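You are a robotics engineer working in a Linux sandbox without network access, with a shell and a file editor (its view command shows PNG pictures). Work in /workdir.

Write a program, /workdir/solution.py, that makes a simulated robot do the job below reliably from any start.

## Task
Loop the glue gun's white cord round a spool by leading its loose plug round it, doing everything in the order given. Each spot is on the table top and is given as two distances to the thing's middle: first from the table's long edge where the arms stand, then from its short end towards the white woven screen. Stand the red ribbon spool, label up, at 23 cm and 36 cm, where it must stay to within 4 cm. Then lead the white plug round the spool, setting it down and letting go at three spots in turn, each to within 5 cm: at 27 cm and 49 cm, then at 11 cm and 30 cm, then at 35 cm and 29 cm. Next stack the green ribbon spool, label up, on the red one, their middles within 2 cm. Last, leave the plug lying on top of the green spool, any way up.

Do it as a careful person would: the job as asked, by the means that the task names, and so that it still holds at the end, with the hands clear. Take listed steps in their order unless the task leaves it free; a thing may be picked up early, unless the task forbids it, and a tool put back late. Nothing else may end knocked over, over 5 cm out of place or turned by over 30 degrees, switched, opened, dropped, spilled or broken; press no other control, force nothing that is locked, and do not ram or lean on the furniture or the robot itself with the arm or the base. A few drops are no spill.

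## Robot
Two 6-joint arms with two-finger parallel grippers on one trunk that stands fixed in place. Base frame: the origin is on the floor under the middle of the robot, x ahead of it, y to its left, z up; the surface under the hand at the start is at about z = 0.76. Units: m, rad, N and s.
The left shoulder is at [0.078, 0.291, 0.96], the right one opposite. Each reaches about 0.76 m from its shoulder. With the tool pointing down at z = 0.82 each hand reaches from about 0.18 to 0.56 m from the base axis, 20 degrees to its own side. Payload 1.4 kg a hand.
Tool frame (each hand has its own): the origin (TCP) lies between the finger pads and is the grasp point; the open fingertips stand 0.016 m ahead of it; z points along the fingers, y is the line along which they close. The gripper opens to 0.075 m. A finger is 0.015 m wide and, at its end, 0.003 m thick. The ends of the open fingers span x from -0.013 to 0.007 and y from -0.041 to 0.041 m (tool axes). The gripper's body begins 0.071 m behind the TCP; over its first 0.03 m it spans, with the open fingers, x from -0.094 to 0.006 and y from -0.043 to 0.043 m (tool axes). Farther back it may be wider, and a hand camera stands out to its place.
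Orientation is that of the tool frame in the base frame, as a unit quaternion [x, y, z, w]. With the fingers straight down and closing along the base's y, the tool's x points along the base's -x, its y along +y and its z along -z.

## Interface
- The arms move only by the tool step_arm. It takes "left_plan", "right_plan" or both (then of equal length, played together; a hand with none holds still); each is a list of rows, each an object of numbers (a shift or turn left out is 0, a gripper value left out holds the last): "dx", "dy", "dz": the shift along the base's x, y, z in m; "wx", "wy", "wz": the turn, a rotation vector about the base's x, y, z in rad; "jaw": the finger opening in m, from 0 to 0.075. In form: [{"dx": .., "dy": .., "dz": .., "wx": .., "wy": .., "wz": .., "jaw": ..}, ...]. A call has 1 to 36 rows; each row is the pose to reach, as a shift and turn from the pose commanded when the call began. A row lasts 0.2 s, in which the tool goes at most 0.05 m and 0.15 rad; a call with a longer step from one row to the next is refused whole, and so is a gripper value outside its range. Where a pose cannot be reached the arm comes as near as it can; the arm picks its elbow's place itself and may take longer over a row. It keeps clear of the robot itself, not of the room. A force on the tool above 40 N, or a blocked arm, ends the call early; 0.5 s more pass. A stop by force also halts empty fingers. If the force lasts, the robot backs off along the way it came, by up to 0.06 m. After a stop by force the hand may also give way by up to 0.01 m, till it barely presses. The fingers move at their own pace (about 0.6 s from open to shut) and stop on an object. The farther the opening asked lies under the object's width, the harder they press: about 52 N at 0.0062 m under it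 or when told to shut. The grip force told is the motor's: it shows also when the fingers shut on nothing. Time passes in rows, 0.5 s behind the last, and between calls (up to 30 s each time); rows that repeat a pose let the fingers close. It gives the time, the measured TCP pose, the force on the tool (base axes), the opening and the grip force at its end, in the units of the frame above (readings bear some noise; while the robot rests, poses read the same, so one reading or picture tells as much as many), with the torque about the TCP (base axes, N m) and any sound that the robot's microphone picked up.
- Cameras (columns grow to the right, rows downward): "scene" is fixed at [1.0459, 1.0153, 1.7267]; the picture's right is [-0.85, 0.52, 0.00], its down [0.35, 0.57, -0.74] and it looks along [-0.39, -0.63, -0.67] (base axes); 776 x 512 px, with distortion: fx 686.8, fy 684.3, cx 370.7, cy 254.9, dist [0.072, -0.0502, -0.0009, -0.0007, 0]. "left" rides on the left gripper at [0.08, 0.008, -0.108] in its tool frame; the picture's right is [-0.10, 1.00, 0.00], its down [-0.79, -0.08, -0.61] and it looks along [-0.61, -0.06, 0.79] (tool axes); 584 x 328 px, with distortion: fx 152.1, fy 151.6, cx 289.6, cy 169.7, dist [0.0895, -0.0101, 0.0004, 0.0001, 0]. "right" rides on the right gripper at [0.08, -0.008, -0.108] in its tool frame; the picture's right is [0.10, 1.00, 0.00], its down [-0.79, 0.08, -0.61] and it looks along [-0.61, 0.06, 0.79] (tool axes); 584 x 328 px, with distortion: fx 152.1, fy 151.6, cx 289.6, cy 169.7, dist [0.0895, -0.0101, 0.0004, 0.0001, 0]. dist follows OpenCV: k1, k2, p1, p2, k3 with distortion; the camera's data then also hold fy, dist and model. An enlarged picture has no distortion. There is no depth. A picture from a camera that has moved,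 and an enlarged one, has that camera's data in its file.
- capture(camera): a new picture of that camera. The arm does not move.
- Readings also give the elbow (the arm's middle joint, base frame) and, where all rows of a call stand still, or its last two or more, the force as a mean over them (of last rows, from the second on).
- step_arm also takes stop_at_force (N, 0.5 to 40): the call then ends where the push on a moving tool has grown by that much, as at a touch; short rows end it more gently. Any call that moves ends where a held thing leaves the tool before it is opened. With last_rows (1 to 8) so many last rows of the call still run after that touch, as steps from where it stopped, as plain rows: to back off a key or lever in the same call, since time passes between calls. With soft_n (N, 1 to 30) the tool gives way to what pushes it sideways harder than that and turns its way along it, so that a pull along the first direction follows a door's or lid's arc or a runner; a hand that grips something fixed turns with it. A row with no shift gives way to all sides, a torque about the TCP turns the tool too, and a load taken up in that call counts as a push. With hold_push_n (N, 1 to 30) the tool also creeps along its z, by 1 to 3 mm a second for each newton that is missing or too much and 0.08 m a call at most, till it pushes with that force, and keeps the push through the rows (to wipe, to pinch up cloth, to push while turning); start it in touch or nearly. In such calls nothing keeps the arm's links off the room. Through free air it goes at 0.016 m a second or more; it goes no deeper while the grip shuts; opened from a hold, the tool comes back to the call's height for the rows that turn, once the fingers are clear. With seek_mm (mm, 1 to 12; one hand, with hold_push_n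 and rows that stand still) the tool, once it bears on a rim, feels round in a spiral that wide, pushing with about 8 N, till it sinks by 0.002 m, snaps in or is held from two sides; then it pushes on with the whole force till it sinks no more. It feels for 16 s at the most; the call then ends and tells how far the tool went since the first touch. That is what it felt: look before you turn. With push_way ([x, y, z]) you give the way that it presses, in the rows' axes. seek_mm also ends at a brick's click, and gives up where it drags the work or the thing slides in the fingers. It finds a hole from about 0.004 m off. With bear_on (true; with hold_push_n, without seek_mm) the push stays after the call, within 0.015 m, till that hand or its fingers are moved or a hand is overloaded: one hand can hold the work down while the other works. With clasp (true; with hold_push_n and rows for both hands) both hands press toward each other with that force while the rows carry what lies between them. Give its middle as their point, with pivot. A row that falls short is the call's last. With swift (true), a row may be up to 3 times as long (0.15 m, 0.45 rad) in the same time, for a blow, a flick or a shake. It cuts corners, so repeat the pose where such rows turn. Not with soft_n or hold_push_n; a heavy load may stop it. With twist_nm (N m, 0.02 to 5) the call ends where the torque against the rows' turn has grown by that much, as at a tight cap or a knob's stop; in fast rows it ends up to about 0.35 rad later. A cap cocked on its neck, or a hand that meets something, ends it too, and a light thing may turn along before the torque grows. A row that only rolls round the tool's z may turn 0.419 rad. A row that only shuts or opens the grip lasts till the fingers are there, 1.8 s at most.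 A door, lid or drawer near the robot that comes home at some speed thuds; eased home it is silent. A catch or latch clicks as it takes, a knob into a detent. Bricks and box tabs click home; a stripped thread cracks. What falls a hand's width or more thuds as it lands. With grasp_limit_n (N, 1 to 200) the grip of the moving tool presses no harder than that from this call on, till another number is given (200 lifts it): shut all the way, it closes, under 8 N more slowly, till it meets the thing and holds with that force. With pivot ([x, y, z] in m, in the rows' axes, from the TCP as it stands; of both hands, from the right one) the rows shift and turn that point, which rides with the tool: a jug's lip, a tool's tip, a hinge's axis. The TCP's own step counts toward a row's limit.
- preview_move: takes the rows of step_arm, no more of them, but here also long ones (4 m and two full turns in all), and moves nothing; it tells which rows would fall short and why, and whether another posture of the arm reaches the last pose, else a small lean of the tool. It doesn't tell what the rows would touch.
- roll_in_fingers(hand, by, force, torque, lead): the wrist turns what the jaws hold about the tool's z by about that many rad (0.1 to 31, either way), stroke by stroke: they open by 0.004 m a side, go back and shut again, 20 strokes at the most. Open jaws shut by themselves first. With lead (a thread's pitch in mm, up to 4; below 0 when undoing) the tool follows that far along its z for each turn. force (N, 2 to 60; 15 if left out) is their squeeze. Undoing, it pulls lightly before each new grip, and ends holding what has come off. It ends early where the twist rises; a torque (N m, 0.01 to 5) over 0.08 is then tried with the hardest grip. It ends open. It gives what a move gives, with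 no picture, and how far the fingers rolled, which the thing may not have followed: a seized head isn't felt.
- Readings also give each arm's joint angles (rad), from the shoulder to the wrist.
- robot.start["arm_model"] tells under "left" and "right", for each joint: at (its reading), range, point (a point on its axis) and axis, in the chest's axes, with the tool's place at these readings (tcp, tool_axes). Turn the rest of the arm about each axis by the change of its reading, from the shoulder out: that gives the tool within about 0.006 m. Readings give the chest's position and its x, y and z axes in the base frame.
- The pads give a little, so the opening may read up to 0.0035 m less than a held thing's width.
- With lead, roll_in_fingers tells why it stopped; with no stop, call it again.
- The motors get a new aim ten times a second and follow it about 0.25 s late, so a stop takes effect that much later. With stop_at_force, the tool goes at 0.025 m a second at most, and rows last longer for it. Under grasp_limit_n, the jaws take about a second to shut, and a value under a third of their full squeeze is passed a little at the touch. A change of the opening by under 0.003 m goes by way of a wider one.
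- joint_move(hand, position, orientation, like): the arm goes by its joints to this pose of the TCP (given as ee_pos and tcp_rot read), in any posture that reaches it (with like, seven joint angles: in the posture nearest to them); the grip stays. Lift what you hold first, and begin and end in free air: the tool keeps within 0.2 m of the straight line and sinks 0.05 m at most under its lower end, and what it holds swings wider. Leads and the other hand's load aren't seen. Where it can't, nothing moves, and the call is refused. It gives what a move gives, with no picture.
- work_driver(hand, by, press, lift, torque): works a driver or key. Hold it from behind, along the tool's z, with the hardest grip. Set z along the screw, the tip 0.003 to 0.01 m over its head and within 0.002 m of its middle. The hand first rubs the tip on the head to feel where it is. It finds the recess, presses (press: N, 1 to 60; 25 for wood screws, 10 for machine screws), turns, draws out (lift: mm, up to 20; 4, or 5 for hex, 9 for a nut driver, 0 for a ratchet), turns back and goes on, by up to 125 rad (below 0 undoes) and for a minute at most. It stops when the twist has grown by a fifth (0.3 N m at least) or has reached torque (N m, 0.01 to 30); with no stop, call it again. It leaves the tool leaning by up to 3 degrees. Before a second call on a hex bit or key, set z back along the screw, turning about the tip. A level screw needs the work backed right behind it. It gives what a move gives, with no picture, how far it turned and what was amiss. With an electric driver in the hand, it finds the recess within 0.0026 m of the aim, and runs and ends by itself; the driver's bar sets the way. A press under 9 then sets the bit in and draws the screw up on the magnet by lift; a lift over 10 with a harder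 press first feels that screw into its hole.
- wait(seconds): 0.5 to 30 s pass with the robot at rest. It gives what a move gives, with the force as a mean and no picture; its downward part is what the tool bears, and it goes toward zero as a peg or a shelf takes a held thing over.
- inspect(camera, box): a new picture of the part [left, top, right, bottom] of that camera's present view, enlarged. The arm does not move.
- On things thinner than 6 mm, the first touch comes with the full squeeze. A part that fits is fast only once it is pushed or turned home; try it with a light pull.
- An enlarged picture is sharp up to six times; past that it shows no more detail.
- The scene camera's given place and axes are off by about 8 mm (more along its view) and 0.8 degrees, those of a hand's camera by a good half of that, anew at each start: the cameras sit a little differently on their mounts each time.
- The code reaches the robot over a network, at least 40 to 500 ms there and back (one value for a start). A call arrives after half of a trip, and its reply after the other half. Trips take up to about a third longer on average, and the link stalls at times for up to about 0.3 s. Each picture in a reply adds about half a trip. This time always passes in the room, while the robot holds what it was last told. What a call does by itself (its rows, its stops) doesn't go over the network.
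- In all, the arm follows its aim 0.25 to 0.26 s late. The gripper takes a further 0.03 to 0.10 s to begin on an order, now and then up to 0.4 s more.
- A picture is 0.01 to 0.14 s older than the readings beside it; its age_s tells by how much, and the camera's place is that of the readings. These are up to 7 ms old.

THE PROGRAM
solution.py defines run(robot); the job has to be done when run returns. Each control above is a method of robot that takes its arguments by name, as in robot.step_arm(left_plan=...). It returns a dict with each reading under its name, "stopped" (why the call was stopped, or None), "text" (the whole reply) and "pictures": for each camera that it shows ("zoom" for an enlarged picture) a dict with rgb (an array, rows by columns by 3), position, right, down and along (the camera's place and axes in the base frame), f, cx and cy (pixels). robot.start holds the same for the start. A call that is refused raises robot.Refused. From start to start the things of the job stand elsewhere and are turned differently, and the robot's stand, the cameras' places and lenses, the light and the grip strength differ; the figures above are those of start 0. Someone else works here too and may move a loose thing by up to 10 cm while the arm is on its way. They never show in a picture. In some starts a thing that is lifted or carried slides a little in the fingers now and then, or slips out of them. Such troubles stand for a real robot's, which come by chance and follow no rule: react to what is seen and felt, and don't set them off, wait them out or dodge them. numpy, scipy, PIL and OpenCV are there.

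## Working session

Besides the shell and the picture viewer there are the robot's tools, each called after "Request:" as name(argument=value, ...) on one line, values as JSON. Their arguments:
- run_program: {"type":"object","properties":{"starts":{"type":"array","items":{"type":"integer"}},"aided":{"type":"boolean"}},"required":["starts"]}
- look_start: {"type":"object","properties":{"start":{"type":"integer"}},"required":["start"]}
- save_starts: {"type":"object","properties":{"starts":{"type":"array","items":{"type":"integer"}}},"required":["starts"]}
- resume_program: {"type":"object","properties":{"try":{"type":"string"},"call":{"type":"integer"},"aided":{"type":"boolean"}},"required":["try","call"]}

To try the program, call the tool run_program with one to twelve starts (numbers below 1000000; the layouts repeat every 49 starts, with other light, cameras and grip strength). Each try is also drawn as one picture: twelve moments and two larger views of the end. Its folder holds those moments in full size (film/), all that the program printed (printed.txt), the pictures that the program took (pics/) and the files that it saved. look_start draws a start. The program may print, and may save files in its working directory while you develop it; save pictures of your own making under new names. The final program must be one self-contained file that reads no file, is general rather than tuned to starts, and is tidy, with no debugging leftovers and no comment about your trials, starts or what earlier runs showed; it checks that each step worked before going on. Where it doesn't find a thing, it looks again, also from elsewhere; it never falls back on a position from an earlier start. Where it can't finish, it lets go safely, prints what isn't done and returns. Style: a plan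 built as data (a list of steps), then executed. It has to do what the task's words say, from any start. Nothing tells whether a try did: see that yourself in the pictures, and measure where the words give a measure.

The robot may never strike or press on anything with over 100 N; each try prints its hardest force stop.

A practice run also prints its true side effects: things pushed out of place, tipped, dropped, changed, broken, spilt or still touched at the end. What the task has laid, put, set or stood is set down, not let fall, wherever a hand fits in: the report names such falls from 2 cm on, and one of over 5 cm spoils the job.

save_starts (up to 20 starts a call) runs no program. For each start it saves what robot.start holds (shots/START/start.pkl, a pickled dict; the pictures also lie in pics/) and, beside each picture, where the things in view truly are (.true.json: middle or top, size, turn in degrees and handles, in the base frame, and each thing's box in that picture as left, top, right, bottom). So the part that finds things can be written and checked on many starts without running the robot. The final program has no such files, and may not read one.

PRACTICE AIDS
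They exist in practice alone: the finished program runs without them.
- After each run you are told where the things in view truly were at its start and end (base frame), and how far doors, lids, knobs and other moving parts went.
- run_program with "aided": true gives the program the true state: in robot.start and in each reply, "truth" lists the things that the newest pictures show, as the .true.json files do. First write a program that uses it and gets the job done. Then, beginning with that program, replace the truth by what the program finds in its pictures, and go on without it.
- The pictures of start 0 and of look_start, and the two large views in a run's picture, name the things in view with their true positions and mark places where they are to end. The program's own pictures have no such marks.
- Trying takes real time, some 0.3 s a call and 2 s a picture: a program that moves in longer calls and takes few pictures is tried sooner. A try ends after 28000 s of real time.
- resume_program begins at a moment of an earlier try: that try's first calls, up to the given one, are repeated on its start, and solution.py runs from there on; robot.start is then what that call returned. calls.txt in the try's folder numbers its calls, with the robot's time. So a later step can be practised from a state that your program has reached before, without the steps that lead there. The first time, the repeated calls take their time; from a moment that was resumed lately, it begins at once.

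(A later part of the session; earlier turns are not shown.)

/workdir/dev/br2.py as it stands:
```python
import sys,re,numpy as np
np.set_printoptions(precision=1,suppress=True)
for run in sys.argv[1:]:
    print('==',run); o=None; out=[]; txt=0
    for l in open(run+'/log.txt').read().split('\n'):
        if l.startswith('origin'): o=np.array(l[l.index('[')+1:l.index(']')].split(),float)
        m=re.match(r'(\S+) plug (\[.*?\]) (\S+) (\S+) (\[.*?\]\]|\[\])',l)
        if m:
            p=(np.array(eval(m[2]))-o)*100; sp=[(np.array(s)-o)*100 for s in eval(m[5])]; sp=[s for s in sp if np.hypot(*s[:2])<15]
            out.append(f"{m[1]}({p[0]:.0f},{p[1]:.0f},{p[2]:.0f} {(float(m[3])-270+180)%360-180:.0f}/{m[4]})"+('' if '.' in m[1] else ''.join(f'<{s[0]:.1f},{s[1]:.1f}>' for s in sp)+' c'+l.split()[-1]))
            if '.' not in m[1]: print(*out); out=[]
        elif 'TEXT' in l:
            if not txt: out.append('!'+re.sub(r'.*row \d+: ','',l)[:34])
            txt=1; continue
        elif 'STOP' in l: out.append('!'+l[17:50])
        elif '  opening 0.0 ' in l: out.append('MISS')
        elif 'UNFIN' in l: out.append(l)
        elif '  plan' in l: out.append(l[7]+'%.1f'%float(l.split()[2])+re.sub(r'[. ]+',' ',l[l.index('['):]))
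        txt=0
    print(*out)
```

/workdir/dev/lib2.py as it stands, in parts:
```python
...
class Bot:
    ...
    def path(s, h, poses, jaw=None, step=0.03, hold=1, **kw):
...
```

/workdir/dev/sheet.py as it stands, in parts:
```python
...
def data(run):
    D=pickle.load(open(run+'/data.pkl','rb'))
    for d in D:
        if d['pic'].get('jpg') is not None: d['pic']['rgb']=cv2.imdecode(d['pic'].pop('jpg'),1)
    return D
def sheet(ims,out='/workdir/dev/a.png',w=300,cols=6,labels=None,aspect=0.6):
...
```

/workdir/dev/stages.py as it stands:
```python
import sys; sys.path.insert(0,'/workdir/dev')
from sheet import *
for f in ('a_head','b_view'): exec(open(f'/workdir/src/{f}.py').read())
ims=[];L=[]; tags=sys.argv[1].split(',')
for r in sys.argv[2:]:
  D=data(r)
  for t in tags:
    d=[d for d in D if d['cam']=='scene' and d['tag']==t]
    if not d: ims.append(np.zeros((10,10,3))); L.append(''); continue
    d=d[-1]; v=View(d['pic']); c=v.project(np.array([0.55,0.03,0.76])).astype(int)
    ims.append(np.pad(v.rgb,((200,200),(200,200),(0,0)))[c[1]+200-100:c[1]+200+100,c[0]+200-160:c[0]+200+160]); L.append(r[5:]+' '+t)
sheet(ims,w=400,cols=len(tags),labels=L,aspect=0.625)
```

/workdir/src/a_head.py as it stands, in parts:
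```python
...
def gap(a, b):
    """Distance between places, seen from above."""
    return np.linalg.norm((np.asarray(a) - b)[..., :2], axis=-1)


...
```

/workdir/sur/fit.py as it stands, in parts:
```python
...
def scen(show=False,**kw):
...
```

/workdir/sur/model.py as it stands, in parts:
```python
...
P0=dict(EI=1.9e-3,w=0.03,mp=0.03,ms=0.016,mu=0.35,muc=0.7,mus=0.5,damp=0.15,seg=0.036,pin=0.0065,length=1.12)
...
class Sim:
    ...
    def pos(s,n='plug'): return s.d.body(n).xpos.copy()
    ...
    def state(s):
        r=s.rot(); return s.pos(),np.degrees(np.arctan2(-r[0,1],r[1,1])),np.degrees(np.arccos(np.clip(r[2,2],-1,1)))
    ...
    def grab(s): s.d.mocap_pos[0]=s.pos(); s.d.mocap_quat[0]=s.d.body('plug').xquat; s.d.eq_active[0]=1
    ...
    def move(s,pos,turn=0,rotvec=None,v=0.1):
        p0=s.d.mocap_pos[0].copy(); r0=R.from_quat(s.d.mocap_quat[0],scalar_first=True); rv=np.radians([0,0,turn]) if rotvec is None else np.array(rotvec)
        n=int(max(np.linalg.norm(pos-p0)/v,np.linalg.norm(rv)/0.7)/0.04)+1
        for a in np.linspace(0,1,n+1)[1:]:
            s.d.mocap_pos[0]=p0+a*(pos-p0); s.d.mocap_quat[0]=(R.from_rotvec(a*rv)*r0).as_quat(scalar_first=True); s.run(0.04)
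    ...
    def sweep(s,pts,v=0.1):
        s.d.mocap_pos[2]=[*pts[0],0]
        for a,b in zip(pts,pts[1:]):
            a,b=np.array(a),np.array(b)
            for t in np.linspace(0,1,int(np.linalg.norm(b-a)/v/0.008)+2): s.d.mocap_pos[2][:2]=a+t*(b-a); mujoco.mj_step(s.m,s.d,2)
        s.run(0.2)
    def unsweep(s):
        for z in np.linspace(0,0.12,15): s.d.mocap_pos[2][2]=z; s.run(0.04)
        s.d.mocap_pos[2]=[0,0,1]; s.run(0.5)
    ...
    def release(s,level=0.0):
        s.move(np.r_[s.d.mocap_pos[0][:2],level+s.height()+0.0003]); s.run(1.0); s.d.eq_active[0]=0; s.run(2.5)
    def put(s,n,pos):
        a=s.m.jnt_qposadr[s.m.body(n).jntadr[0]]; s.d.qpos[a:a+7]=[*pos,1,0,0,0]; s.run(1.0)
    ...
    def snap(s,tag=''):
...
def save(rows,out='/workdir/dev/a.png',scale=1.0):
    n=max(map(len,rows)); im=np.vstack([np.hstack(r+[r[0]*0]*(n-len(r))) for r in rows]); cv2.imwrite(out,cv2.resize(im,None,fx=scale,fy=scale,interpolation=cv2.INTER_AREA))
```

View /workdir/dev/a.png

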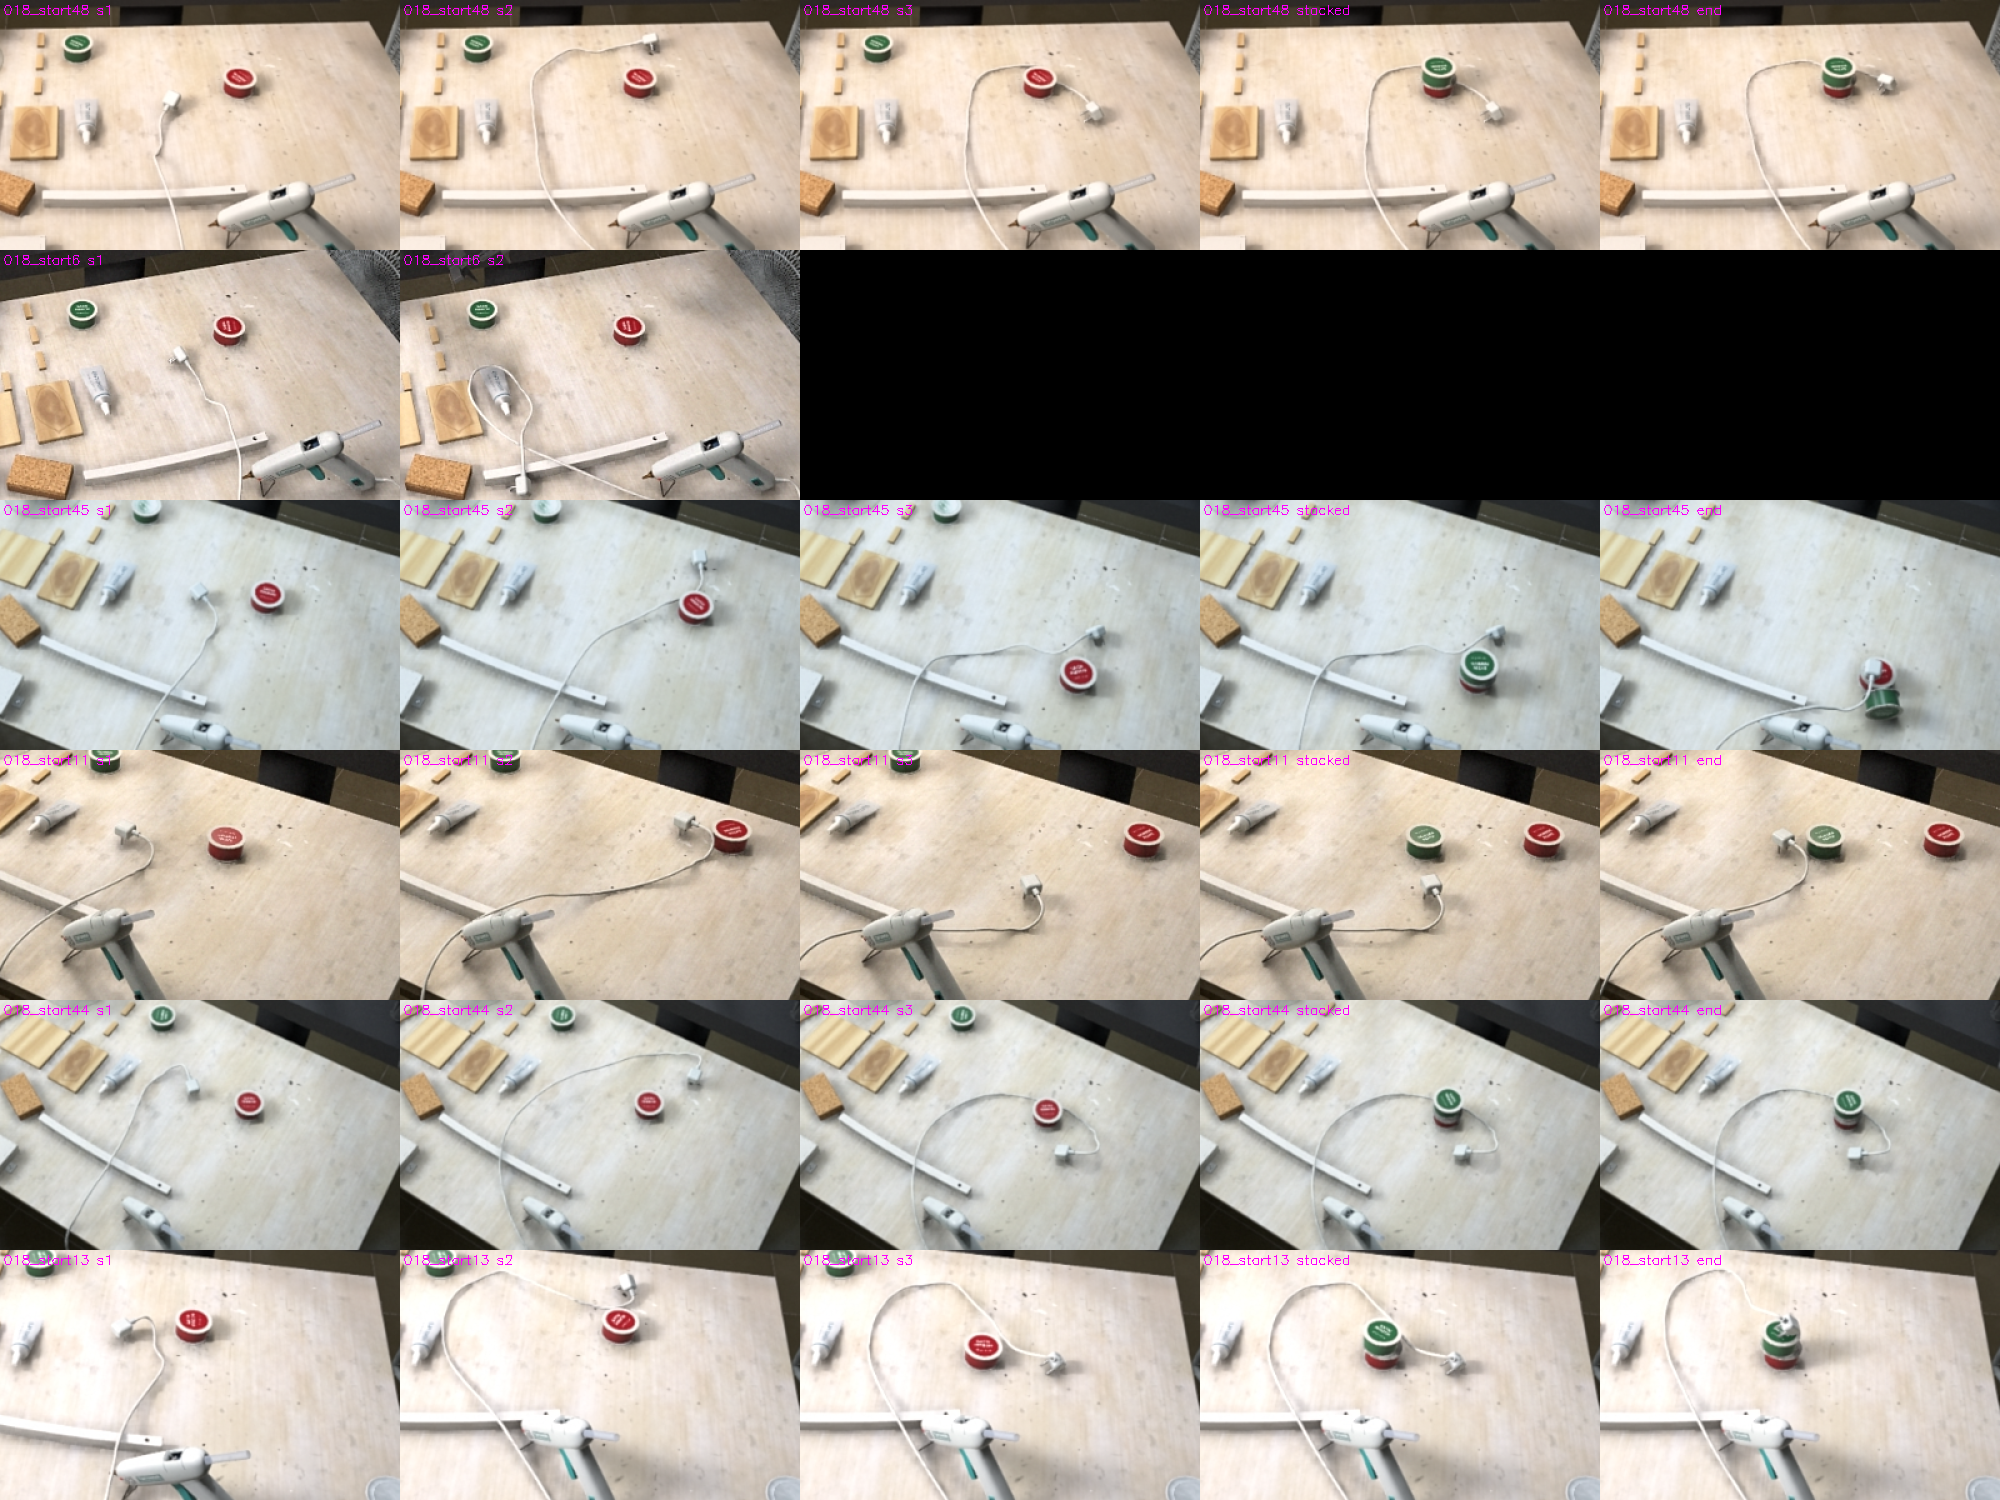

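View /workdir/start0/pics/000_scene.png

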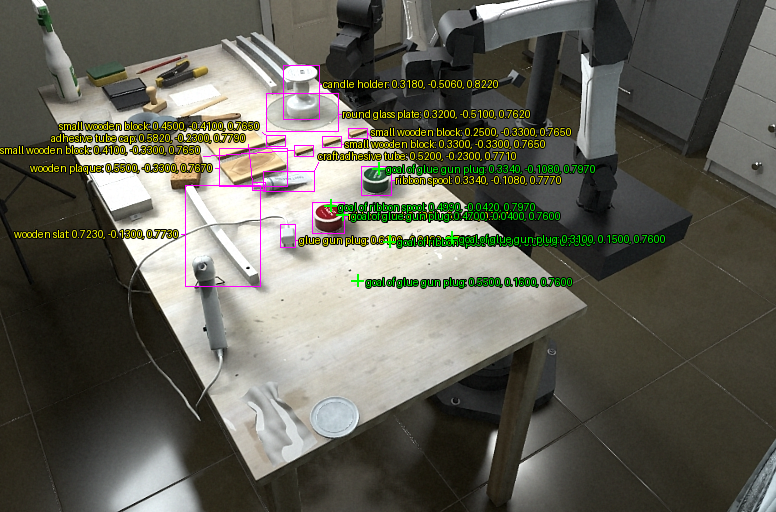

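```bash
cd /workdir && cat sur/fit.py sur/pol.py sur/cmp.py dev/cam.py dev/lay.py; head -c 1500 sur/fit2.py; grep -v '  down\|  off\|^spool\|  plan\|TEXT' runs/018_start48/log.txt | cut -c1-110 | sed -n 1,48p
```

```text
from model import *
import time,sys
def V(x,y,z,o): return np.array([x-o[0],y-o[1],z])
def wrap(a): return (a+180)%360-180
def scen(show=False,**kw):
    out=[];rows=[]
    def to(s,x,y,dz,yaw,o): s.move(V(x,y,0.029+dz,o),wrap(yaw-s.state()[1]))
    def obs(s,x,y,yaw,o,tilt=2):
        p,a,t=s.state(); out.append((np.linalg.norm((p-V(x,y,0,o))[:2])*100,wrap(a-yaw),t-tilt)); s.snap()
    def red(s,x,y,o): out.append((np.linalg.norm((s.pos('red')-V(x,y,0,o))[:2])*100,0,0))
    o=(0.43,0.09); s=Sim(0.18,-0.109,156,red=(-0.002,-0.009),**kw); obs(s,0.61,-0.019,156,o)
    s.grab(); to(s,0.467,-0.039,0.025,-140,o); s.release(); obs(s,0.507,-0.034,-163,o)
    s.grab(); to(s,0.512,-0.1,0.0,-162,o); to(s,0.461,-0.045,0.02,-90,o); s.release(); obs(s,0.523,-0.042,-160,o)
    s.grab(); to(s,0.43,-0.06,0.015,-168,o); to(s,0.34,-0.03,0.015,-178,o); to(s,0.3,0.05,0.015,174,o); to(s,0.315,0.145,0.015,165,o); s.release(); obs(s,0.316,0.143,-175,o); red(s,0.428,0.081,o)
    s.grab(); to(s,0.308,0.139,0.001,-155,o); to(s,0.249,0.176,0.001,-146,o); red(s,0.414,0.112,o); s.release(); obs(s,0.27,0.169,-153,o); rows.append(s.frames)
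    o=(0.48,0.04); s=Sim(0.131,-0.107,5,red=(-0.004,0),green=(-0.14,-0.23),**kw); obs(s,0.611,-0.067,5,o)
    s.grab(); to(s,0.611,-0.067,0.03,-8,o); to(s,0.486,-0.1,0.06,-21,o); to(s,0.52,-0.091,0.01,-33,o); s.release(); obs(s,0.543,-0.107,-9,o)
    s.grab(); to(s,0.523,-0.091,0.005,-5,o); s.release(); obs(s,0.532,-0.096,-5,o)
    s.grab(); s.hold(1)
    for a,r,y in((-110,0.115,-2),(-140,0.115,0),(-165,0.15,-4),(-188,0.17,-12)): to(s,0.473+r*np.cos(np.radians(a)),0.04+r*np.sin(np.radians(a)),0.008,y,o)
    to(s,0.347,0.095,0.008,-39,o); s.release(); obs(s,0.297,0.039,-25,o,51); s.hold(0); red(s,0.478,0.039,o)
    s.grab(); to(s,0.349,0.087,0.008,-27,o); red(s,0.512,0.074,o); s.release(); obs(s,0.347,0.082,-21,o,50); rows.append(s.frames)
    if show: save(rows); print(np.round(out,1).T, s.L)
    e=np.array(out); return np.mean(np.minimum(e[:,0],6)+np.minimum(abs(e[:,1]),45)/15+np.minimum(abs(e[:,2]),60)/40)
if __name__=='__main__':
    t=time.time(); print(scen(True,**eval(sys.argv[1]) if len(sys.argv)>1 else {}),time.time()-t)
import os; os.environ['OMP_NUM_THREADS']='1'
from model import *
import sys
from multiprocessing import Pool
S1,S2,S3=np.array([0.04,-0.13]),np.array([-0.12,0.06]),np.array([0.12,0.07])
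def pol(a,r): return r*np.array([np.cos(np.radians(a)),np.sin(np.radians(a))])
def lead(s,pts,turns,dz=0.008,level=0.0):
    s.grab(); t0=0; z=s.height()
    for p,t in zip(pts,turns):
        s.move(np.r_[p[:2],z+(p[2] if len(p)>2 else dz)],t-t0,v=0.12); t0=t
    y=s.state()[1]; s.release(level); return (s.state()[1]-y+180)%360-180
def err(s,g): return round(np.linalg.norm(s.pos()[:2]-g)*100,1)
def ontop(s):
    d=s.pos()-s.pos('green'); return bool(np.linalg.norm(d[:2])<0.033 and 0.02<d[2]<0.055 and s.pos('green')[2]>0.045 and np.linalg.norm((s.pos('green')-s.pos('red'))[:2])<0.02)
def basic(a):
    h,kw,o=a
    s=Sim(0.19,-0.11,h+270,**kw); L=[h]
    def nudge(g):
        for i in range(2):
            if err(s,g)>3: lead(s,[g],[0]); L.append(f'n{err(s,g)}')
    lead(s,[np.r_[s.pos()[:2],0.03],np.r_[S1+[-0.03,-0.01],0.06],S1],[0,0,0]); L.append(err(s,S1)); nudge(S1)
    s.hold(1); r=lead(s,o['p2']+[S2],o['t2']); L+=['|',err(s,S2),f'r{r:.0f}']; nudge(S2); s.hold(0); L.append(f'red{s.maxred*100:.1f}'); s.snap(f'h{h}')
    s.hold(1); r=lead(s,o['p3']+[S3],o['t3']); L+=['|',err(s,S3),f'r{r:.0f}']; nudge(S3); s.hold(0); L+=[f'red{s.maxred*100:.1f}',f'w{s.winding():.0f}']; s.snap()
    s.put('green',s.pos('red')+[0,0,0.0345]); g=s.pos('green')[:2]
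    r=lead(s,[np.r_[s.pos()[:2],0.085],np.r_[g,0.085]],o['t4'],level=0.068); L+=['|',ontop(s),f'r{r:.0f}',f'red{s.maxred*100:.1f}',f'w{s.winding():.0f}']; s.snap()
    return L,s.frames
H=[-165,-110,-55,0,50,95,150]
def test(f,kw,o,H=H,scale=0.78):
    with Pool(2) as p: r=p.map(f,[(h,kw,o) for h in H],1)
    for L,_ in r: print(*L)
    save([list(x) for x in zip(*[fr for _,fr in r])],scale=scale)
O=dict(p2=[pol(-110,.115),pol(-140,.115),pol(-165,.15),pol(-188,.17)],t2=[0,0,-5,-15,-45],p3=[pol(-240,.17),pol(-265,.24),pol(-285,.24),pol(-310,.19)],t3=[-30,-55,-85,-120,-155],t4=[-10,-60])
from model import *
import sys; sys.path.insert(0,'../dev')
from sheet import data,sheet
for f in ('a_head','b_view'): exec(open(f'/workdir/src/{f}.py').read())
D=[d for d in data('../runs/013_start0')]
o=np.array([0.43,0.09,0.76])
W=[(0.441,-0.035,0.781,-133),(0.303,-0.017,0.781,-123),(0.206,-0.001,0.782,-113),(0.279,0.004,0.787,-122),(0.357,-0.012,0.787,-132),(0.455,-0.038,0.788,-142),(0.36,-0.014,0.915,-132),(0.258,-0.012,0.998,-132),(0.265,0.067,0.946,-146)]
idx=[0,1,2,3,4,5,6,7,10]
ims=[np.ascontiguousarray(cv2.resize(D[i]['pic']['rgb'],None,fx=2,fy=2)) for i in idx]
v=View(D[0]['pic'])
red=v.project(np.array([0.428,0.081,0.794])); r,g,b=np.moveaxis(D[0]['pic']['rgb'].astype(float),-1,0); m=(r-g>70); ys,xs=np.nonzero(m); k=np.hypot(xs-red[0],ys-red[1])<30; off=np.array([xs[k].mean(),ys[k].mean()-3])-red
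for col,kw in(((255,0,0),dict(EI=7e-4,mu=0.4)),((0,200,0),dict(EI=2e-3,mu=0.5)),((0,0,255),dict(EI=5e-3,mu=0.5))):
    s=Sim(0.18,-0.109,156,seg=0.036,**kw); s.grab(); s.move(np.array([0.512,-0.1,0.789])-o,42)
    for im,(x,y,z,a) in zip(ims,W):
        s.move(np.array([x,y,z+0.008])-o,(a-s.state()[1]+180)%360-180); s.run(1)
        cv2.polylines(im,[((v.project(s.cord()+o)+off)*2).astype(np.int32)],False,col,1,cv2.LINE_AA)
sheet([im[200:860,180:1060] for im in [ims[i] for i in(2,3,5,6,7,8)]],w=600,cols=3,aspect=0.75)
import sys; sys.path.insert(0,'/workdir/dev')
from sheet import *; from lay import layout
import json,glob
from scipy.optimize import least_squares
for f in ('a_head','b_view'): exec(open(f'/workdir/src/{f}.py').read())
def scene(s):
    """scene view of a layout with its pose corrected by the true boxes; origin"""
    S=pickle.load(open(f'/workdir/shots/{s}/start.pkl','rb')); v=View(S['pictures']['scene'])
    T=[t for t in json.load(open(glob.glob(f'/workdir/shots/{s}/pics/*scene.true.json')[0]))['things'] if 'box' in t and 'centre' in t and max(t['size'])<0.15 and t['name']!='glue gun cord']
    P=np.array([t['centre'] for t in T]); U=np.array([[(t['box'][0]+t['box'][2])/2,(t['box'][1]+t['box'][3])/2] for t in T]); a0,p0=v.axes.copy(),v.position.copy()
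    def res(x):
        v.axes=a0@Rotation.from_rotvec(x[:3]).as_matrix(); v.position=p0+x[3:]
        return np.r_[(v.project(P)-U).ravel(),x[3:]/0.01,x[:3]/0.03]
    r=least_squares(res,np.zeros(6),loss='soft_l1'); res(r.x)
    return v,np.r_[layout(s)[0]+[0.23,-0.36],0.76]
if __name__=='__main__':
    ims=[];L=[]
    for s in [37,5,44,0,46,48,3,10,41,45,11,33,13,9,19]:
        v,o=scene(s); im=v.from_above(o+[0.3,-0.1,0.02],(0.22,0.14),0.001)[0]; g=im.mean(2); g=128+5*(g-blur(g,8)); ims.append(np.rot90(g)); L.append(f'{s} h{layout(s)[2][1]:.0f} cam{(v.position-o).round(1)}')
    sheet(ims,w=360,cols=5,labels=L,aspect=0.64)
import json,glob,pickle,numpy as np
def layout(s):
    T=json.load(open(glob.glob(f'/workdir/shots/{s}/pics/*scene.true.json')[0]))['things']
    f=[t for t in T if t['name']=='craft table far end'][0]['top']; c=np.array([f[0]-0.35,f[1]+0.22]); o=c+[0.23,-0.36]
    sp=[np.array(t['centre'][:2])-o for t in T if t['name']=='ribbon spool']; p=[t for t in T if t['name']=='glue gun plug']
    return c,sp,p and (np.array(p[0]['centre'][:2])-o,(p[0]['yaw']-270+180)%360-180)
if __name__=='__main__':
    for s in range(49):
        c,sp,p=layout(s); print(s,c.round(2),*[x.round(2) for x in sp],p and p[0].round(2),p and p[1],end='\n' if s%2 else '   | ')
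    m=pickle.load(open('shots/0/start.pkl','rb'))['arm_model']['left']; print(np.round(m['range'],2).tolist())
import os; os.environ['OMP_NUM_THREADS']='1'
from fit import *
import pickle
sys.path.insert(0,'../dev')
from sheet import data
for f in ('a_head','b_view'): exec(open(f'/workdir/src/{f}.py').read().replace('def wrap','def wrap2'))
D=data('../runs/013_start0'); v=View(D[0]['pic']); o=np.array([0.43,0.09,0.76])
red=v.project(np.array([0.428,0.081,0.794])); r,g,b=np.moveaxis(D[0]['pic']['rgb'].astype(float),-1,0); ys,xs=np.nonzero(r-g>70); k=np.hypot(xs-red[0],ys-red[1])<30; off=np.array([xs[k].mean(),ys[k].mean()-3])-red
W=[(0.441,-0.035,0.781,-133),(0.303,-0.017,0.781,-123),(0.206,-0.001,0.782,-113),(0.279,0.004,0.787,-122),(0.357,-0.012,0.787,-132),(0.455,-0.038,0.788,-142),(0.36,-0.014,0.915,-132),(0.258,-0.012,0.998,-132)]
T={2:((0,0),[(180,213),(260,192),(340,172),(400,145),(440,118),(128,412)]),3:((600,0),[(800,223),(850,231),(900,229),(940,212),(960,185),(965,160),(990,130),(730,412)]),5:((1200,0),[(1380,226),(1420,250),(1460,259),(1500,251),(1518,228),(1505,202),(1482,190),(1490,160),(1330,412)]),
6:((0,450),[(180,677),(220,692),(270,692),(310,668),(332,625),(330,575),(350,535),(132,862)]),7:((600,450),[(680,712),(720,672),(780,645),(860,598),(930,545),(980,490),(732,862)])}
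def shapes(**kw):
    s=Sim(0.18,-0.109,156,**kw); s.grab(); s.move(np.array([0.512,-0.1,0.789])-o,42); E=[]
    for i,(x,y,z,a) in enumerate(W):
        s.move(np.array([x,y,z+0.008])-o,(a-s.state()[1]+180)%360-180); s.run(0.5)
        if i in T:
            pts=((np.array(T[i][1])-T[i][0])/0.6818origin [0.43 0.14 0.76]
   PLUG [0.646, 0.033, 0.78] -146.0 0 [[0.502, -0.005, 0.777], [0.299, -0.159, 0.777]] call 1
start plug [0.646, 0.033, 0.78] -146.0 0 [[0.502, -0.005, 0.777], [0.299, -0.159, 0.777]] [([0.723, -0.08, 0.7
PLAN red left 20.6265
  at [ 0.001  -0.0008  0.0024]
  opening 0.0691
PLAN green right 0.0
  at [ 0.0025 -0.0002  0.0006]
  opening 0.0686
   PLUG [0.646, 0.033, 0.78] -146.0 0 [[0.429, 0.141, 0.777], [0.3, -0.196, 0.777]] call 45
   PLUG [0.646, 0.033, 0.78] -146.0 0 [[0.429, 0.141, 0.777], [0.3, -0.196, 0.777]] call 50
   PLUG [0.646, 0.033, 0.78] -146.0 0 [[0.429, 0.141, 0.777], [0.3, -0.196, 0.777]] call 52
  opening 0.0294 [ 0.0021  0.001  -0.0002]
   PLUG [0.651, 0.034, 0.781] -144.0 0 [[0.429, 0.141, 0.777], [0.3, -0.196, 0.777]] call 55
s1.1 plug [0.513, 0.006, 0.795] -131.0 2 [[0.429, 0.141, 0.777], [0.3, -0.196, 0.777]] [([0.723, -0.08, 0.773]
s1.2 plug [0.357, -0.002, 0.797] -130.0 2 [[0.429, 0.141, 0.777], [0.3, -0.196, 0.777]] [([0.723, -0.08, 0.773
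s1.3 plug [0.462, 0.002, 0.794] -138.0 1 [[0.429, 0.141, 0.777], [0.3, -0.196, 0.777]] [([0.723, -0.08, 0.773]
  carried 0.0294
   PLUG [0.467, -0.001, 0.781] -138.0 1 [[0.429, 0.141, 0.777], [0.3, -0.196, 0.777]] call 68
   PLUG [0.486, -0.005, 0.779] -123.0 20 [[0.429, 0.141, 0.777], [0.3, -0.196, 0.777]] call 71
s1 plug [0.486, -0.005, 0.779] -123.0 20 [[0.429, 0.141, 0.777], [0.3, -0.196, 0.777]] [] call 74
   PLUG [0.486, -0.005, 0.779] -123.0 20 [[0.429, 0.141, 0.777], [0.3, -0.196, 0.777]] call 75
   PLUG [0.486, -0.005, 0.779] -123.0 20 [[0.429, 0.141, 0.777], [0.3, -0.196, 0.777]] call 78
   PLUG [0.486, -0.005, 0.779] -123.0 20 [[0.429, 0.141, 0.777], [0.3, -0.196, 0.777]] call 81
  opening 0.0294 [ 0.     -0.0003 -0.0007]
   PLUG [0.494, -0.005, 0.78] -121.0 19 [[0.429, 0.141, 0.777], [0.3, -0.196, 0.777]] call 84
s2.1 plug [0.37, 0.017, 0.784] -130.0 20 [[0.429, 0.141, 0.777], [0.3, -0.196, 0.777]] [([0.723, -0.08, 0.773]
swept. plug [0.282, 0.117, 0.808] -161.0 20 [[0.429, 0.141, 0.777], [0.3, -0.196, 0.777]] [([0.723, -0.08, 0.7
s2.2 plug [0.282, 0.117, 0.808] -161.0 20 [[0.429, 0.141, 0.777], [0.3, -0.196, 0.777]] [([0.723, -0.08, 0.773
s2.3 plug [0.277, 0.222, 0.795] 163.0 19 [[0.429, 0.141, 0.777], [0.3, -0.196, 0.777]] [] call 99
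s2.4 plug [0.3, 0.2, 0.791] 164.0 19 [[0.429, 0.141, 0.777], [0.3, -0.196, 0.777]] [] call 101
  carried 0.0294
   PLUG [0.304, 0.197, 0.78] 164.0 20 [[0.429, 0.141, 0.777], [0.3, -0.196, 0.777]] call 108
   PLUG [0.297, 0.196, 0.779] 146.0 56 [[0.429, 0.141, 0.777], [0.3, -0.196, 0.777]] call 111
s2 plug [0.297, 0.196, 0.779] 146.0 56 [[0.429, 0.141, 0.777], [0.3, -0.196, 0.777]] [] call 114
   PLUG [0.297, 0.196, 0.779] 146.0 56 [[0.429, 0.141, 0.777], [0.3, -0.196, 0.777]] call 115
   PLUG [0.297, 0.196, 0.779] 146.0 56 [[0.429, 0.141, 0.777], [0.3, -0.196, 0.777]] call 118
   PLUG [0.297, 0.196, 0.779] 146.0 56 [[0.429, 0.141, 0.777], [0.3, -0.196, 0.777]] call 120
  opening 0.0489 [ 0.0001  0.0014 -0.0013]
   PLUG [0.301, 0.195, 0.779] 144.0 60 [[0.429, 0.141, 0.777], [0.3, -0.196, 0.777]] call 123
s3.1 plug [0.325, 0.256, 0.792] 101.0 58 [[0.429, 0.141, 0.777], [0.3, -0.196, 0.777]] [] call 126
s3.2 plug [0.394, 0.288, 0.793] 58.0 58 [[0.429, 0.141, 0.777], [0.3, -0.196, 0.777]] [] call 128
s3.3 plug [0.524, 0.236, 0.794] 44.0 58 [[0.429, 0.141, 0.777], [0.3, -0.196, 0.777]] [([0.821, 0.131, 0.792],
s3.4 plug [0.524, 0.223, 0.793] 63.0 59 [[0.429, 0.141, 0.777], [0.3, -0.196, 0.777]] [([0.821, 0.131, 0.792],
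  carried 0.0486
   PLUG [0.526, 0.223, 0.779] 62.0 59 [[0.429, 0.141, 0.777], [0.3, -0.196, 0.777]] call 138
   PLUG [0.526, 0.226, 0.779] 64.0 62 [[0.429, 0.141, 0.777], [0.3, -0.196, 0.777]] call 141
s3 plug [0.526, 0.226, 0.779] 64.0 62 [[0.429, 0.141, 0.777], [0.3, -0.196, 0.777]] [] call 144
```

```bash
cd /workdir && python3 dev/stages.py s1,s2,s3,stacked,end runs/017_start0 runs/017_start48 runs/017_start45 && python3 dev/br2.py runs/017_start0 runs/017_start48 runs/017_start45
```

```text
== runs/017_start0
start(18,-11,2 -114/1)<6.9,-13.2> c2
l4.2[-52 23 11 103 ] r0.3[46 -0 -0 -0 ] s1.1(2,-15,4 -117/0) s1.2(4,-14,3 -116/1) s1(5,-13,2 -102/2)<0.6,-1.5><0.3,0.6> c71
l0.4[-6 -0 -0 9 ] s2.1(-5,-13,2 -108/3) !the arm would meet the other arm;  swept(-14,-6,3 -136/1)<0.6,-1.5><0.3,0.6> c89
s2.2(-14,-6,3 -136/1) s2.3(-14,1,4 175/4) s2.4(-13,6,3 172/4) s2(-12,7,2 -163/8)<0.6,-1.5><0.3,0.6> c111
l0.0[ 0 -0 -0 -0 ] s3.1(-10,12,3 147/5) s3.2(-4,14,3 97/3) s3.3(2,12,3 106/4) s3(3,15,2 130/26)<2.0,1.2><1.6,3.1> c138
l0.0[ 0 -0 -0 -0 ] end.1(2,11,9 112/22) end.2(-1,-2,10 72/21) end.3(1,1,10 90/22) end(1,3,9 91/61)<2.1,1.2><1.7,3.2> c166

== runs/017_start48
start(22,-11,2 -56/0) c2
l0.4[-52 -0 -0 17 ] r8.0[-57 29 17 138 ] s1.1(1,-13,4 -43/2) s1.2(4,-13,3 -38/1) s1(7,-14,2 -33/19)<0.1,0.0><-5.1,-7.6> c73
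l0.1[-17 -0 -0 -0 ] s2.1(-4,-12,3 -41/19) swept(-13,-6,3 -71/20)<0.1,0.0><-9.6,0.1> c92
s2.2(-11,-21,12 -86/15) !stopped in row 9 (left hand): the s2.3(-10,-18,12 -125/35) s2.4(-12,6,3 -123/35) !stopped in row 1 (left hand): the s2(-12,6,2 -143/63)<0.1,0.0> c118
l0.0[ 0 -0 -0 -0 ] !stopped in row 3 (left hand): the s3.1(-10,12,3 168/63) s3.2(-4,14,4 119/63) s3.3(2,12,4 129/63) s3(2,13,2 155/63)<0.1,0.0> c150
l0.0[ 0 -0 -0 -0 ] end.1(2,10,10 137/64) end.2(-2,-3,11 96/64) end.3(0,-1,10 114/64) end(2,-1,5 118/56)<0.1,0.0> c180

== runs/017_start45
start(18,-15,2 67/0) c2
l4.0[57 29 -0 86 ] r0.3[-46 -0 -0 -0 ] s1.1(2,-15,4 70/2) s1.2(4,-13,3 70/1) s1(5,-13,2 67/11)<0.2,-0.1><0.7,-0.5> c73
l0.0[ 6 -0 -0 -0 ] s2.1(-5,-13,3 58/10) !the arm would meet the other arm;  swept(-13,-6,3 28/11)<0.2,-0.1><0.7,-0.5> c90
!the arm can't take that pose from  s2.2(-13,-6,3 28/11) !the arm would meet the other arm;  s2.3(-13,-6,3 27/10) !the arm would meet the other arm;  s2.4(-13,-6,3 27/10) !the arm would meet the other arm;  !the arm would meet the other arm;  !the arm would meet the other arm;  !the arm would meet the other arm;  !the arm would meet the other arm;  !the arm would meet the other arm;  !the arm would meet the other arm;  !the arm would meet the other arm;  !the arm would meet the other arm;  !the arm would meet the other arm;  s2(-10,-9,2 57/9)<0.2,-0.1><0.7,-0.5> c114
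l0.0[ 0 -0 -0 -0 ] !the arm would meet the other arm;  !the arm would meet the other arm;  !the arm would meet the other arm;  MISS !the arm would meet the other arm;  l0.0[ 0 -0 -0 -0 ] !the arm would meet the other arm;  !the arm would meet the other arm;  s3.1(-11,-9,3 56/9) !the arm would meet the other arm;  s3.2(-11,-9,3 56/9) !the arm would meet the other arm;  s3.3(-11,-9,3 56/9) !the arm would meet the other arm;  !the arm would meet the other arm;  s3(-10,-9,2 60/9)<0.2,-0.1><0.7,-0.5> c156
l0.0[ 0 -0 -0 -0 ] !the arm would meet the other arm;  !the arm would meet the other arm;  !the arm would meet the other arm;  end.1(-10,-9,7 61/9) !the arm would meet the other arm;  end.2(-10,-9,7 61/9) !the arm would meet the other arm;  end.3(-10,-9,7 61/9) !the arm would meet the other arm;  !the arm would meet the other arm;  end(-6,-12,2 89/9)<0.2,-0.1><0.7,-0.5> c185
```

View /workdir/dev/a.png

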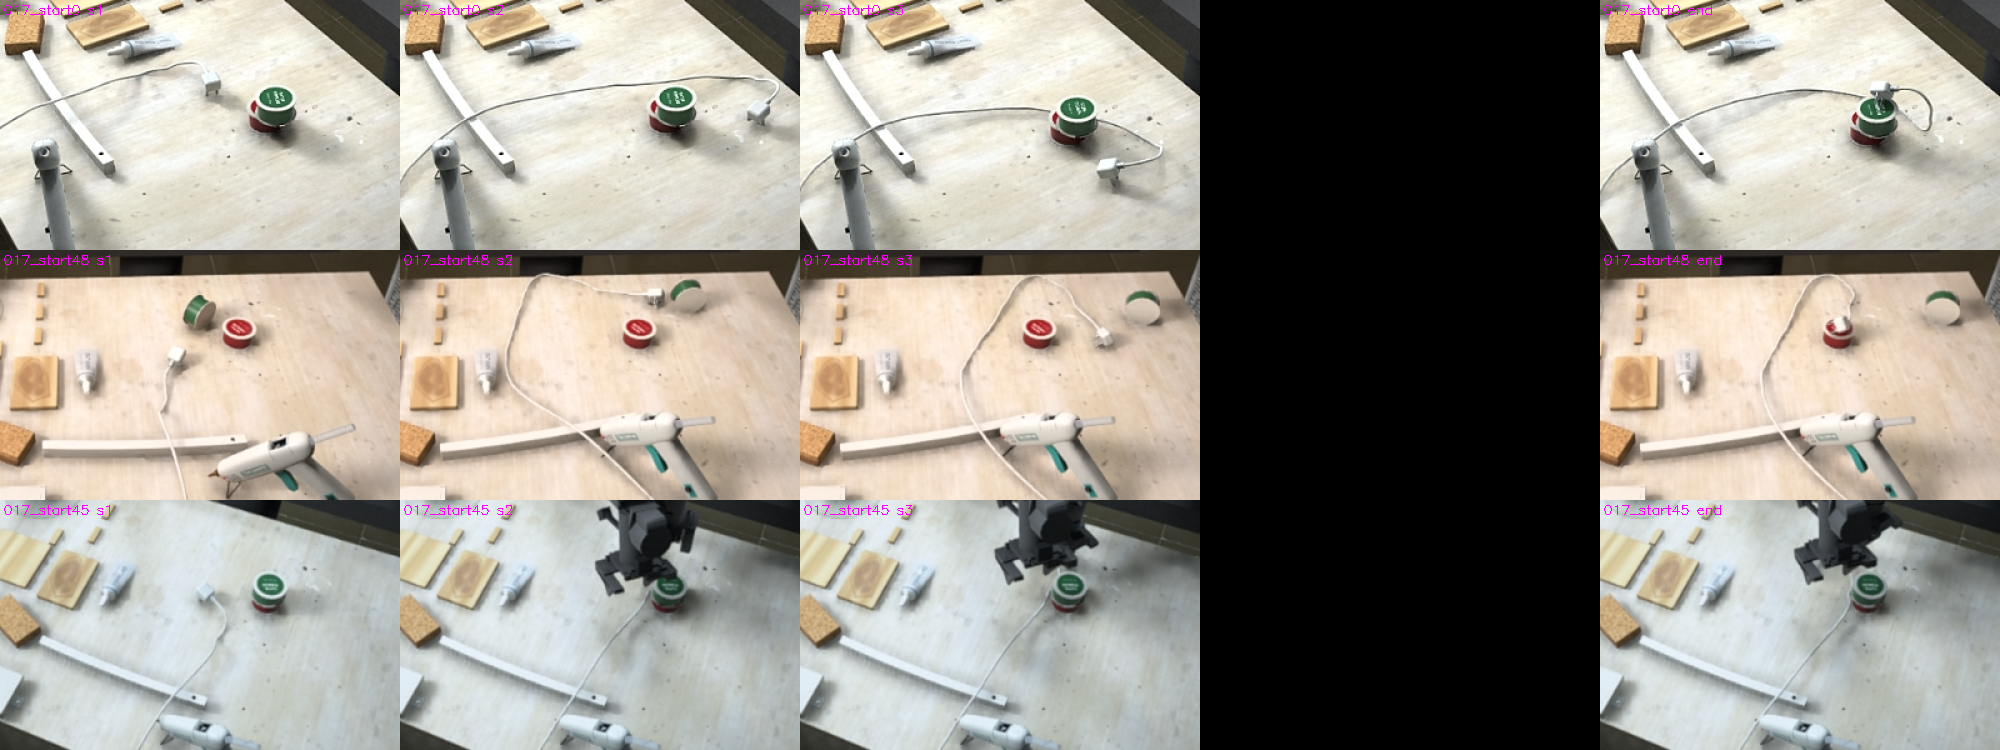

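```bash
cd /workdir/sur && cat > fit3.py <<'EOF'
import os; os.environ['OMP_NUM_THREADS']='1'
from model import *
import fit,re,sys,time,pickle
from multiprocessing import Pool
wrap=fit.wrap
def parse(run,upto):
    ev=[];o=None
    for l in open(f'../runs/{run}/log.txt'):
        if l.startswith('origin'): o=np.array(l[l.index('[')+1:l.index(']')].split(),float)
        m=re.match(r'(\S+) plug (\[.*?\]) (\S+) (\S+) (\[.*?\]\]|\[\])',l)
        if m:
            ev.append((m[1],np.array(eval(m[2]))-o,float(m[3]),float(m[4]),[np.array(s)-o for s in eval(m[5])]))
            if m[1]==upto: break
    return ev
RUNS=[('018_start48','end'),('018_start44','end'),('018_start45','s3'),('018_start11','s1'),('018_start6','s1'),('018_start13','s1')]
EV=[parse(*r) for r in RUNS]
def replay(ev,kw):
    s=Sim(ev[0][1][0],ev[0][1][1],ev[0][2],green=(-0.1,0.3),**kw); out=[]; held=False; sw=0
    for tag,p,yaw,tilt,sp in ev[1:]:
        if tag=='swept.': 
            s.move(p+[0,0,0.008],wrap(yaw-s.state()[1])); s.sweep([(0.12,-0.02),(0.12,-0.12),(0.04,-0.26)]); sw=2
        elif tag=='stacked': s.put('green',s.pos('red')+[0,0,0.0345])
        elif '.' in tag:
            if not held: s.grab(); held=True; s.move(s.pos()+[0,0,0.07 if 'end' in tag else 0.01])
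            s.move(p+[0,0,0.008],wrap(yaw-s.state()[1]),v=0.12); sw-=1
            if sw==0: s.unsweep()
        else:
            s.release(0.068 if tag=='end' else 0); held=False; q,a,t=s.state()
            red=[x for x in sp if np.hypot(*x[:2])<0.25 and x[2]<0.03 and x[1]>-0.2]
            out.append((np.linalg.norm((q-p)[:2])*100,wrap(a-yaw),t-tilt,np.linalg.norm((s.pos('red')-red[0])[:2])*100 if red else 0)); s.snap(tag)
    return out,s.frames
def cost(kw,show=False):
    R_=[replay(ev,kw) for ev in EV]; e=np.array(sum([r[0] for r in R_],[]))
    if show: print(e.round(0).T); save([r[1] for r in R_[:3]]+[sum([r[1] for r in R_[3:]],[])])
    c=np.mean(np.minimum(e[:,0],6)+np.minimum(abs(e[:,1]),45)/15+np.minimum(abs(e[:,2]),60)/40+np.minimum(e[:,3],6)/2)
    return c,fit.scen(**kw)
def one(kw):
    try: c=cost(kw)
    except Exception as e: c=(9,9)
    print(round(sum(c),2),np.round(c,2),kw,file=open('fit3.log','a')); return sum(c)
if __name__=='__main__':
    if len(sys.argv)>1: t=time.time(); print(cost(eval(sys.argv[1]),True),time.time()-t); sys.exit()
    K=['EI','mp','mu','muc','ms','mus']; m=np.log([P0[k] for k in K]); sd=np.array([0.5,0.45,0.35,0.35,0.4,0.15]); rng=np.random.default_rng(0); A=[]
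    with Pool(2) as p:
        for g in range(7):
            X=m+sd*rng.standard_normal((20,6)); c=p.map(one,[{k:float('%.3g'%v) for k,v in zip(K,np.exp(x))} for x in X],1)
            A+=list(zip(c,X)); A.sort(key=lambda a:a[0]); E=np.array([a[1] for a in A[:8]]); m=E.mean(0); sd=0.5*sd+0.6*E.std(0)
EOF
python3 fit3.py '{}' && (nohup python3 fit3.py > /dev/null 2>&1 &)
```

```text
[[  2.   2.   3.   4.   1.   1.   1.  18.   1.   3.   2.   4.   3.   1.]
 [ -2.  29.  21.  15. -13.  -5.  -0. -18.  -9. -29. -62. -28. -34. -11.]
 [-17.  -1.  -7. -10.   3.   3. -22. 105.   3.   3. -43.   5. -56.   1.]
 [  0.   0.   0.   0.   1.   1.   3.   3.   1.   4.  13.   0.   1.   1.]]
(np.float64(4.740946959716995), np.float64(2.129286487044869)) 37.313146352767944
```

```bash
cd /workdir && cat > dev/plugset.py <<'EOF'
import sys,glob; sys.path.insert(0,'/workdir/dev')
from sheet import *
for f in ('a_head','b_view','d_arm'): exec(open(f'/workdir/src/{f}.py').read())
def items(pattern,pred=lambda d:True):
    for run in sorted(glob.glob('/workdir/runs/'+pattern)):
        try: D=data(run)
        except Exception: continue
        for i,d in enumerate(D):
            t=[t for t in d['truth'] if t['name']=='glue gun plug']
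            if d['cam']!='scene' and t and pred(d):
                d['t']=t[0]; d['name']=run.split('/')[-1].replace('start','')+f':{i}'; yield d
if __name__=='__main__':
    I=[d for d in items(sys.argv[1],lambda d:d['zoom'] and 'plug' in d['tag'] and d['opening']>0.055) if gap(d['t']['centre'],d['pose'][0])<0.1]
    print(len(I)); I=I[::int(sys.argv[2])][:30]
    sheet([d['pic']['rgb'] for d in I],w=330,cols=6,labels=[f"{d['name']} t{d['t']['tilt']}" for d in I],aspect=0.57)
EOF
python3 dev/plugset.py '01[678]*' 4
```

```text
147
```

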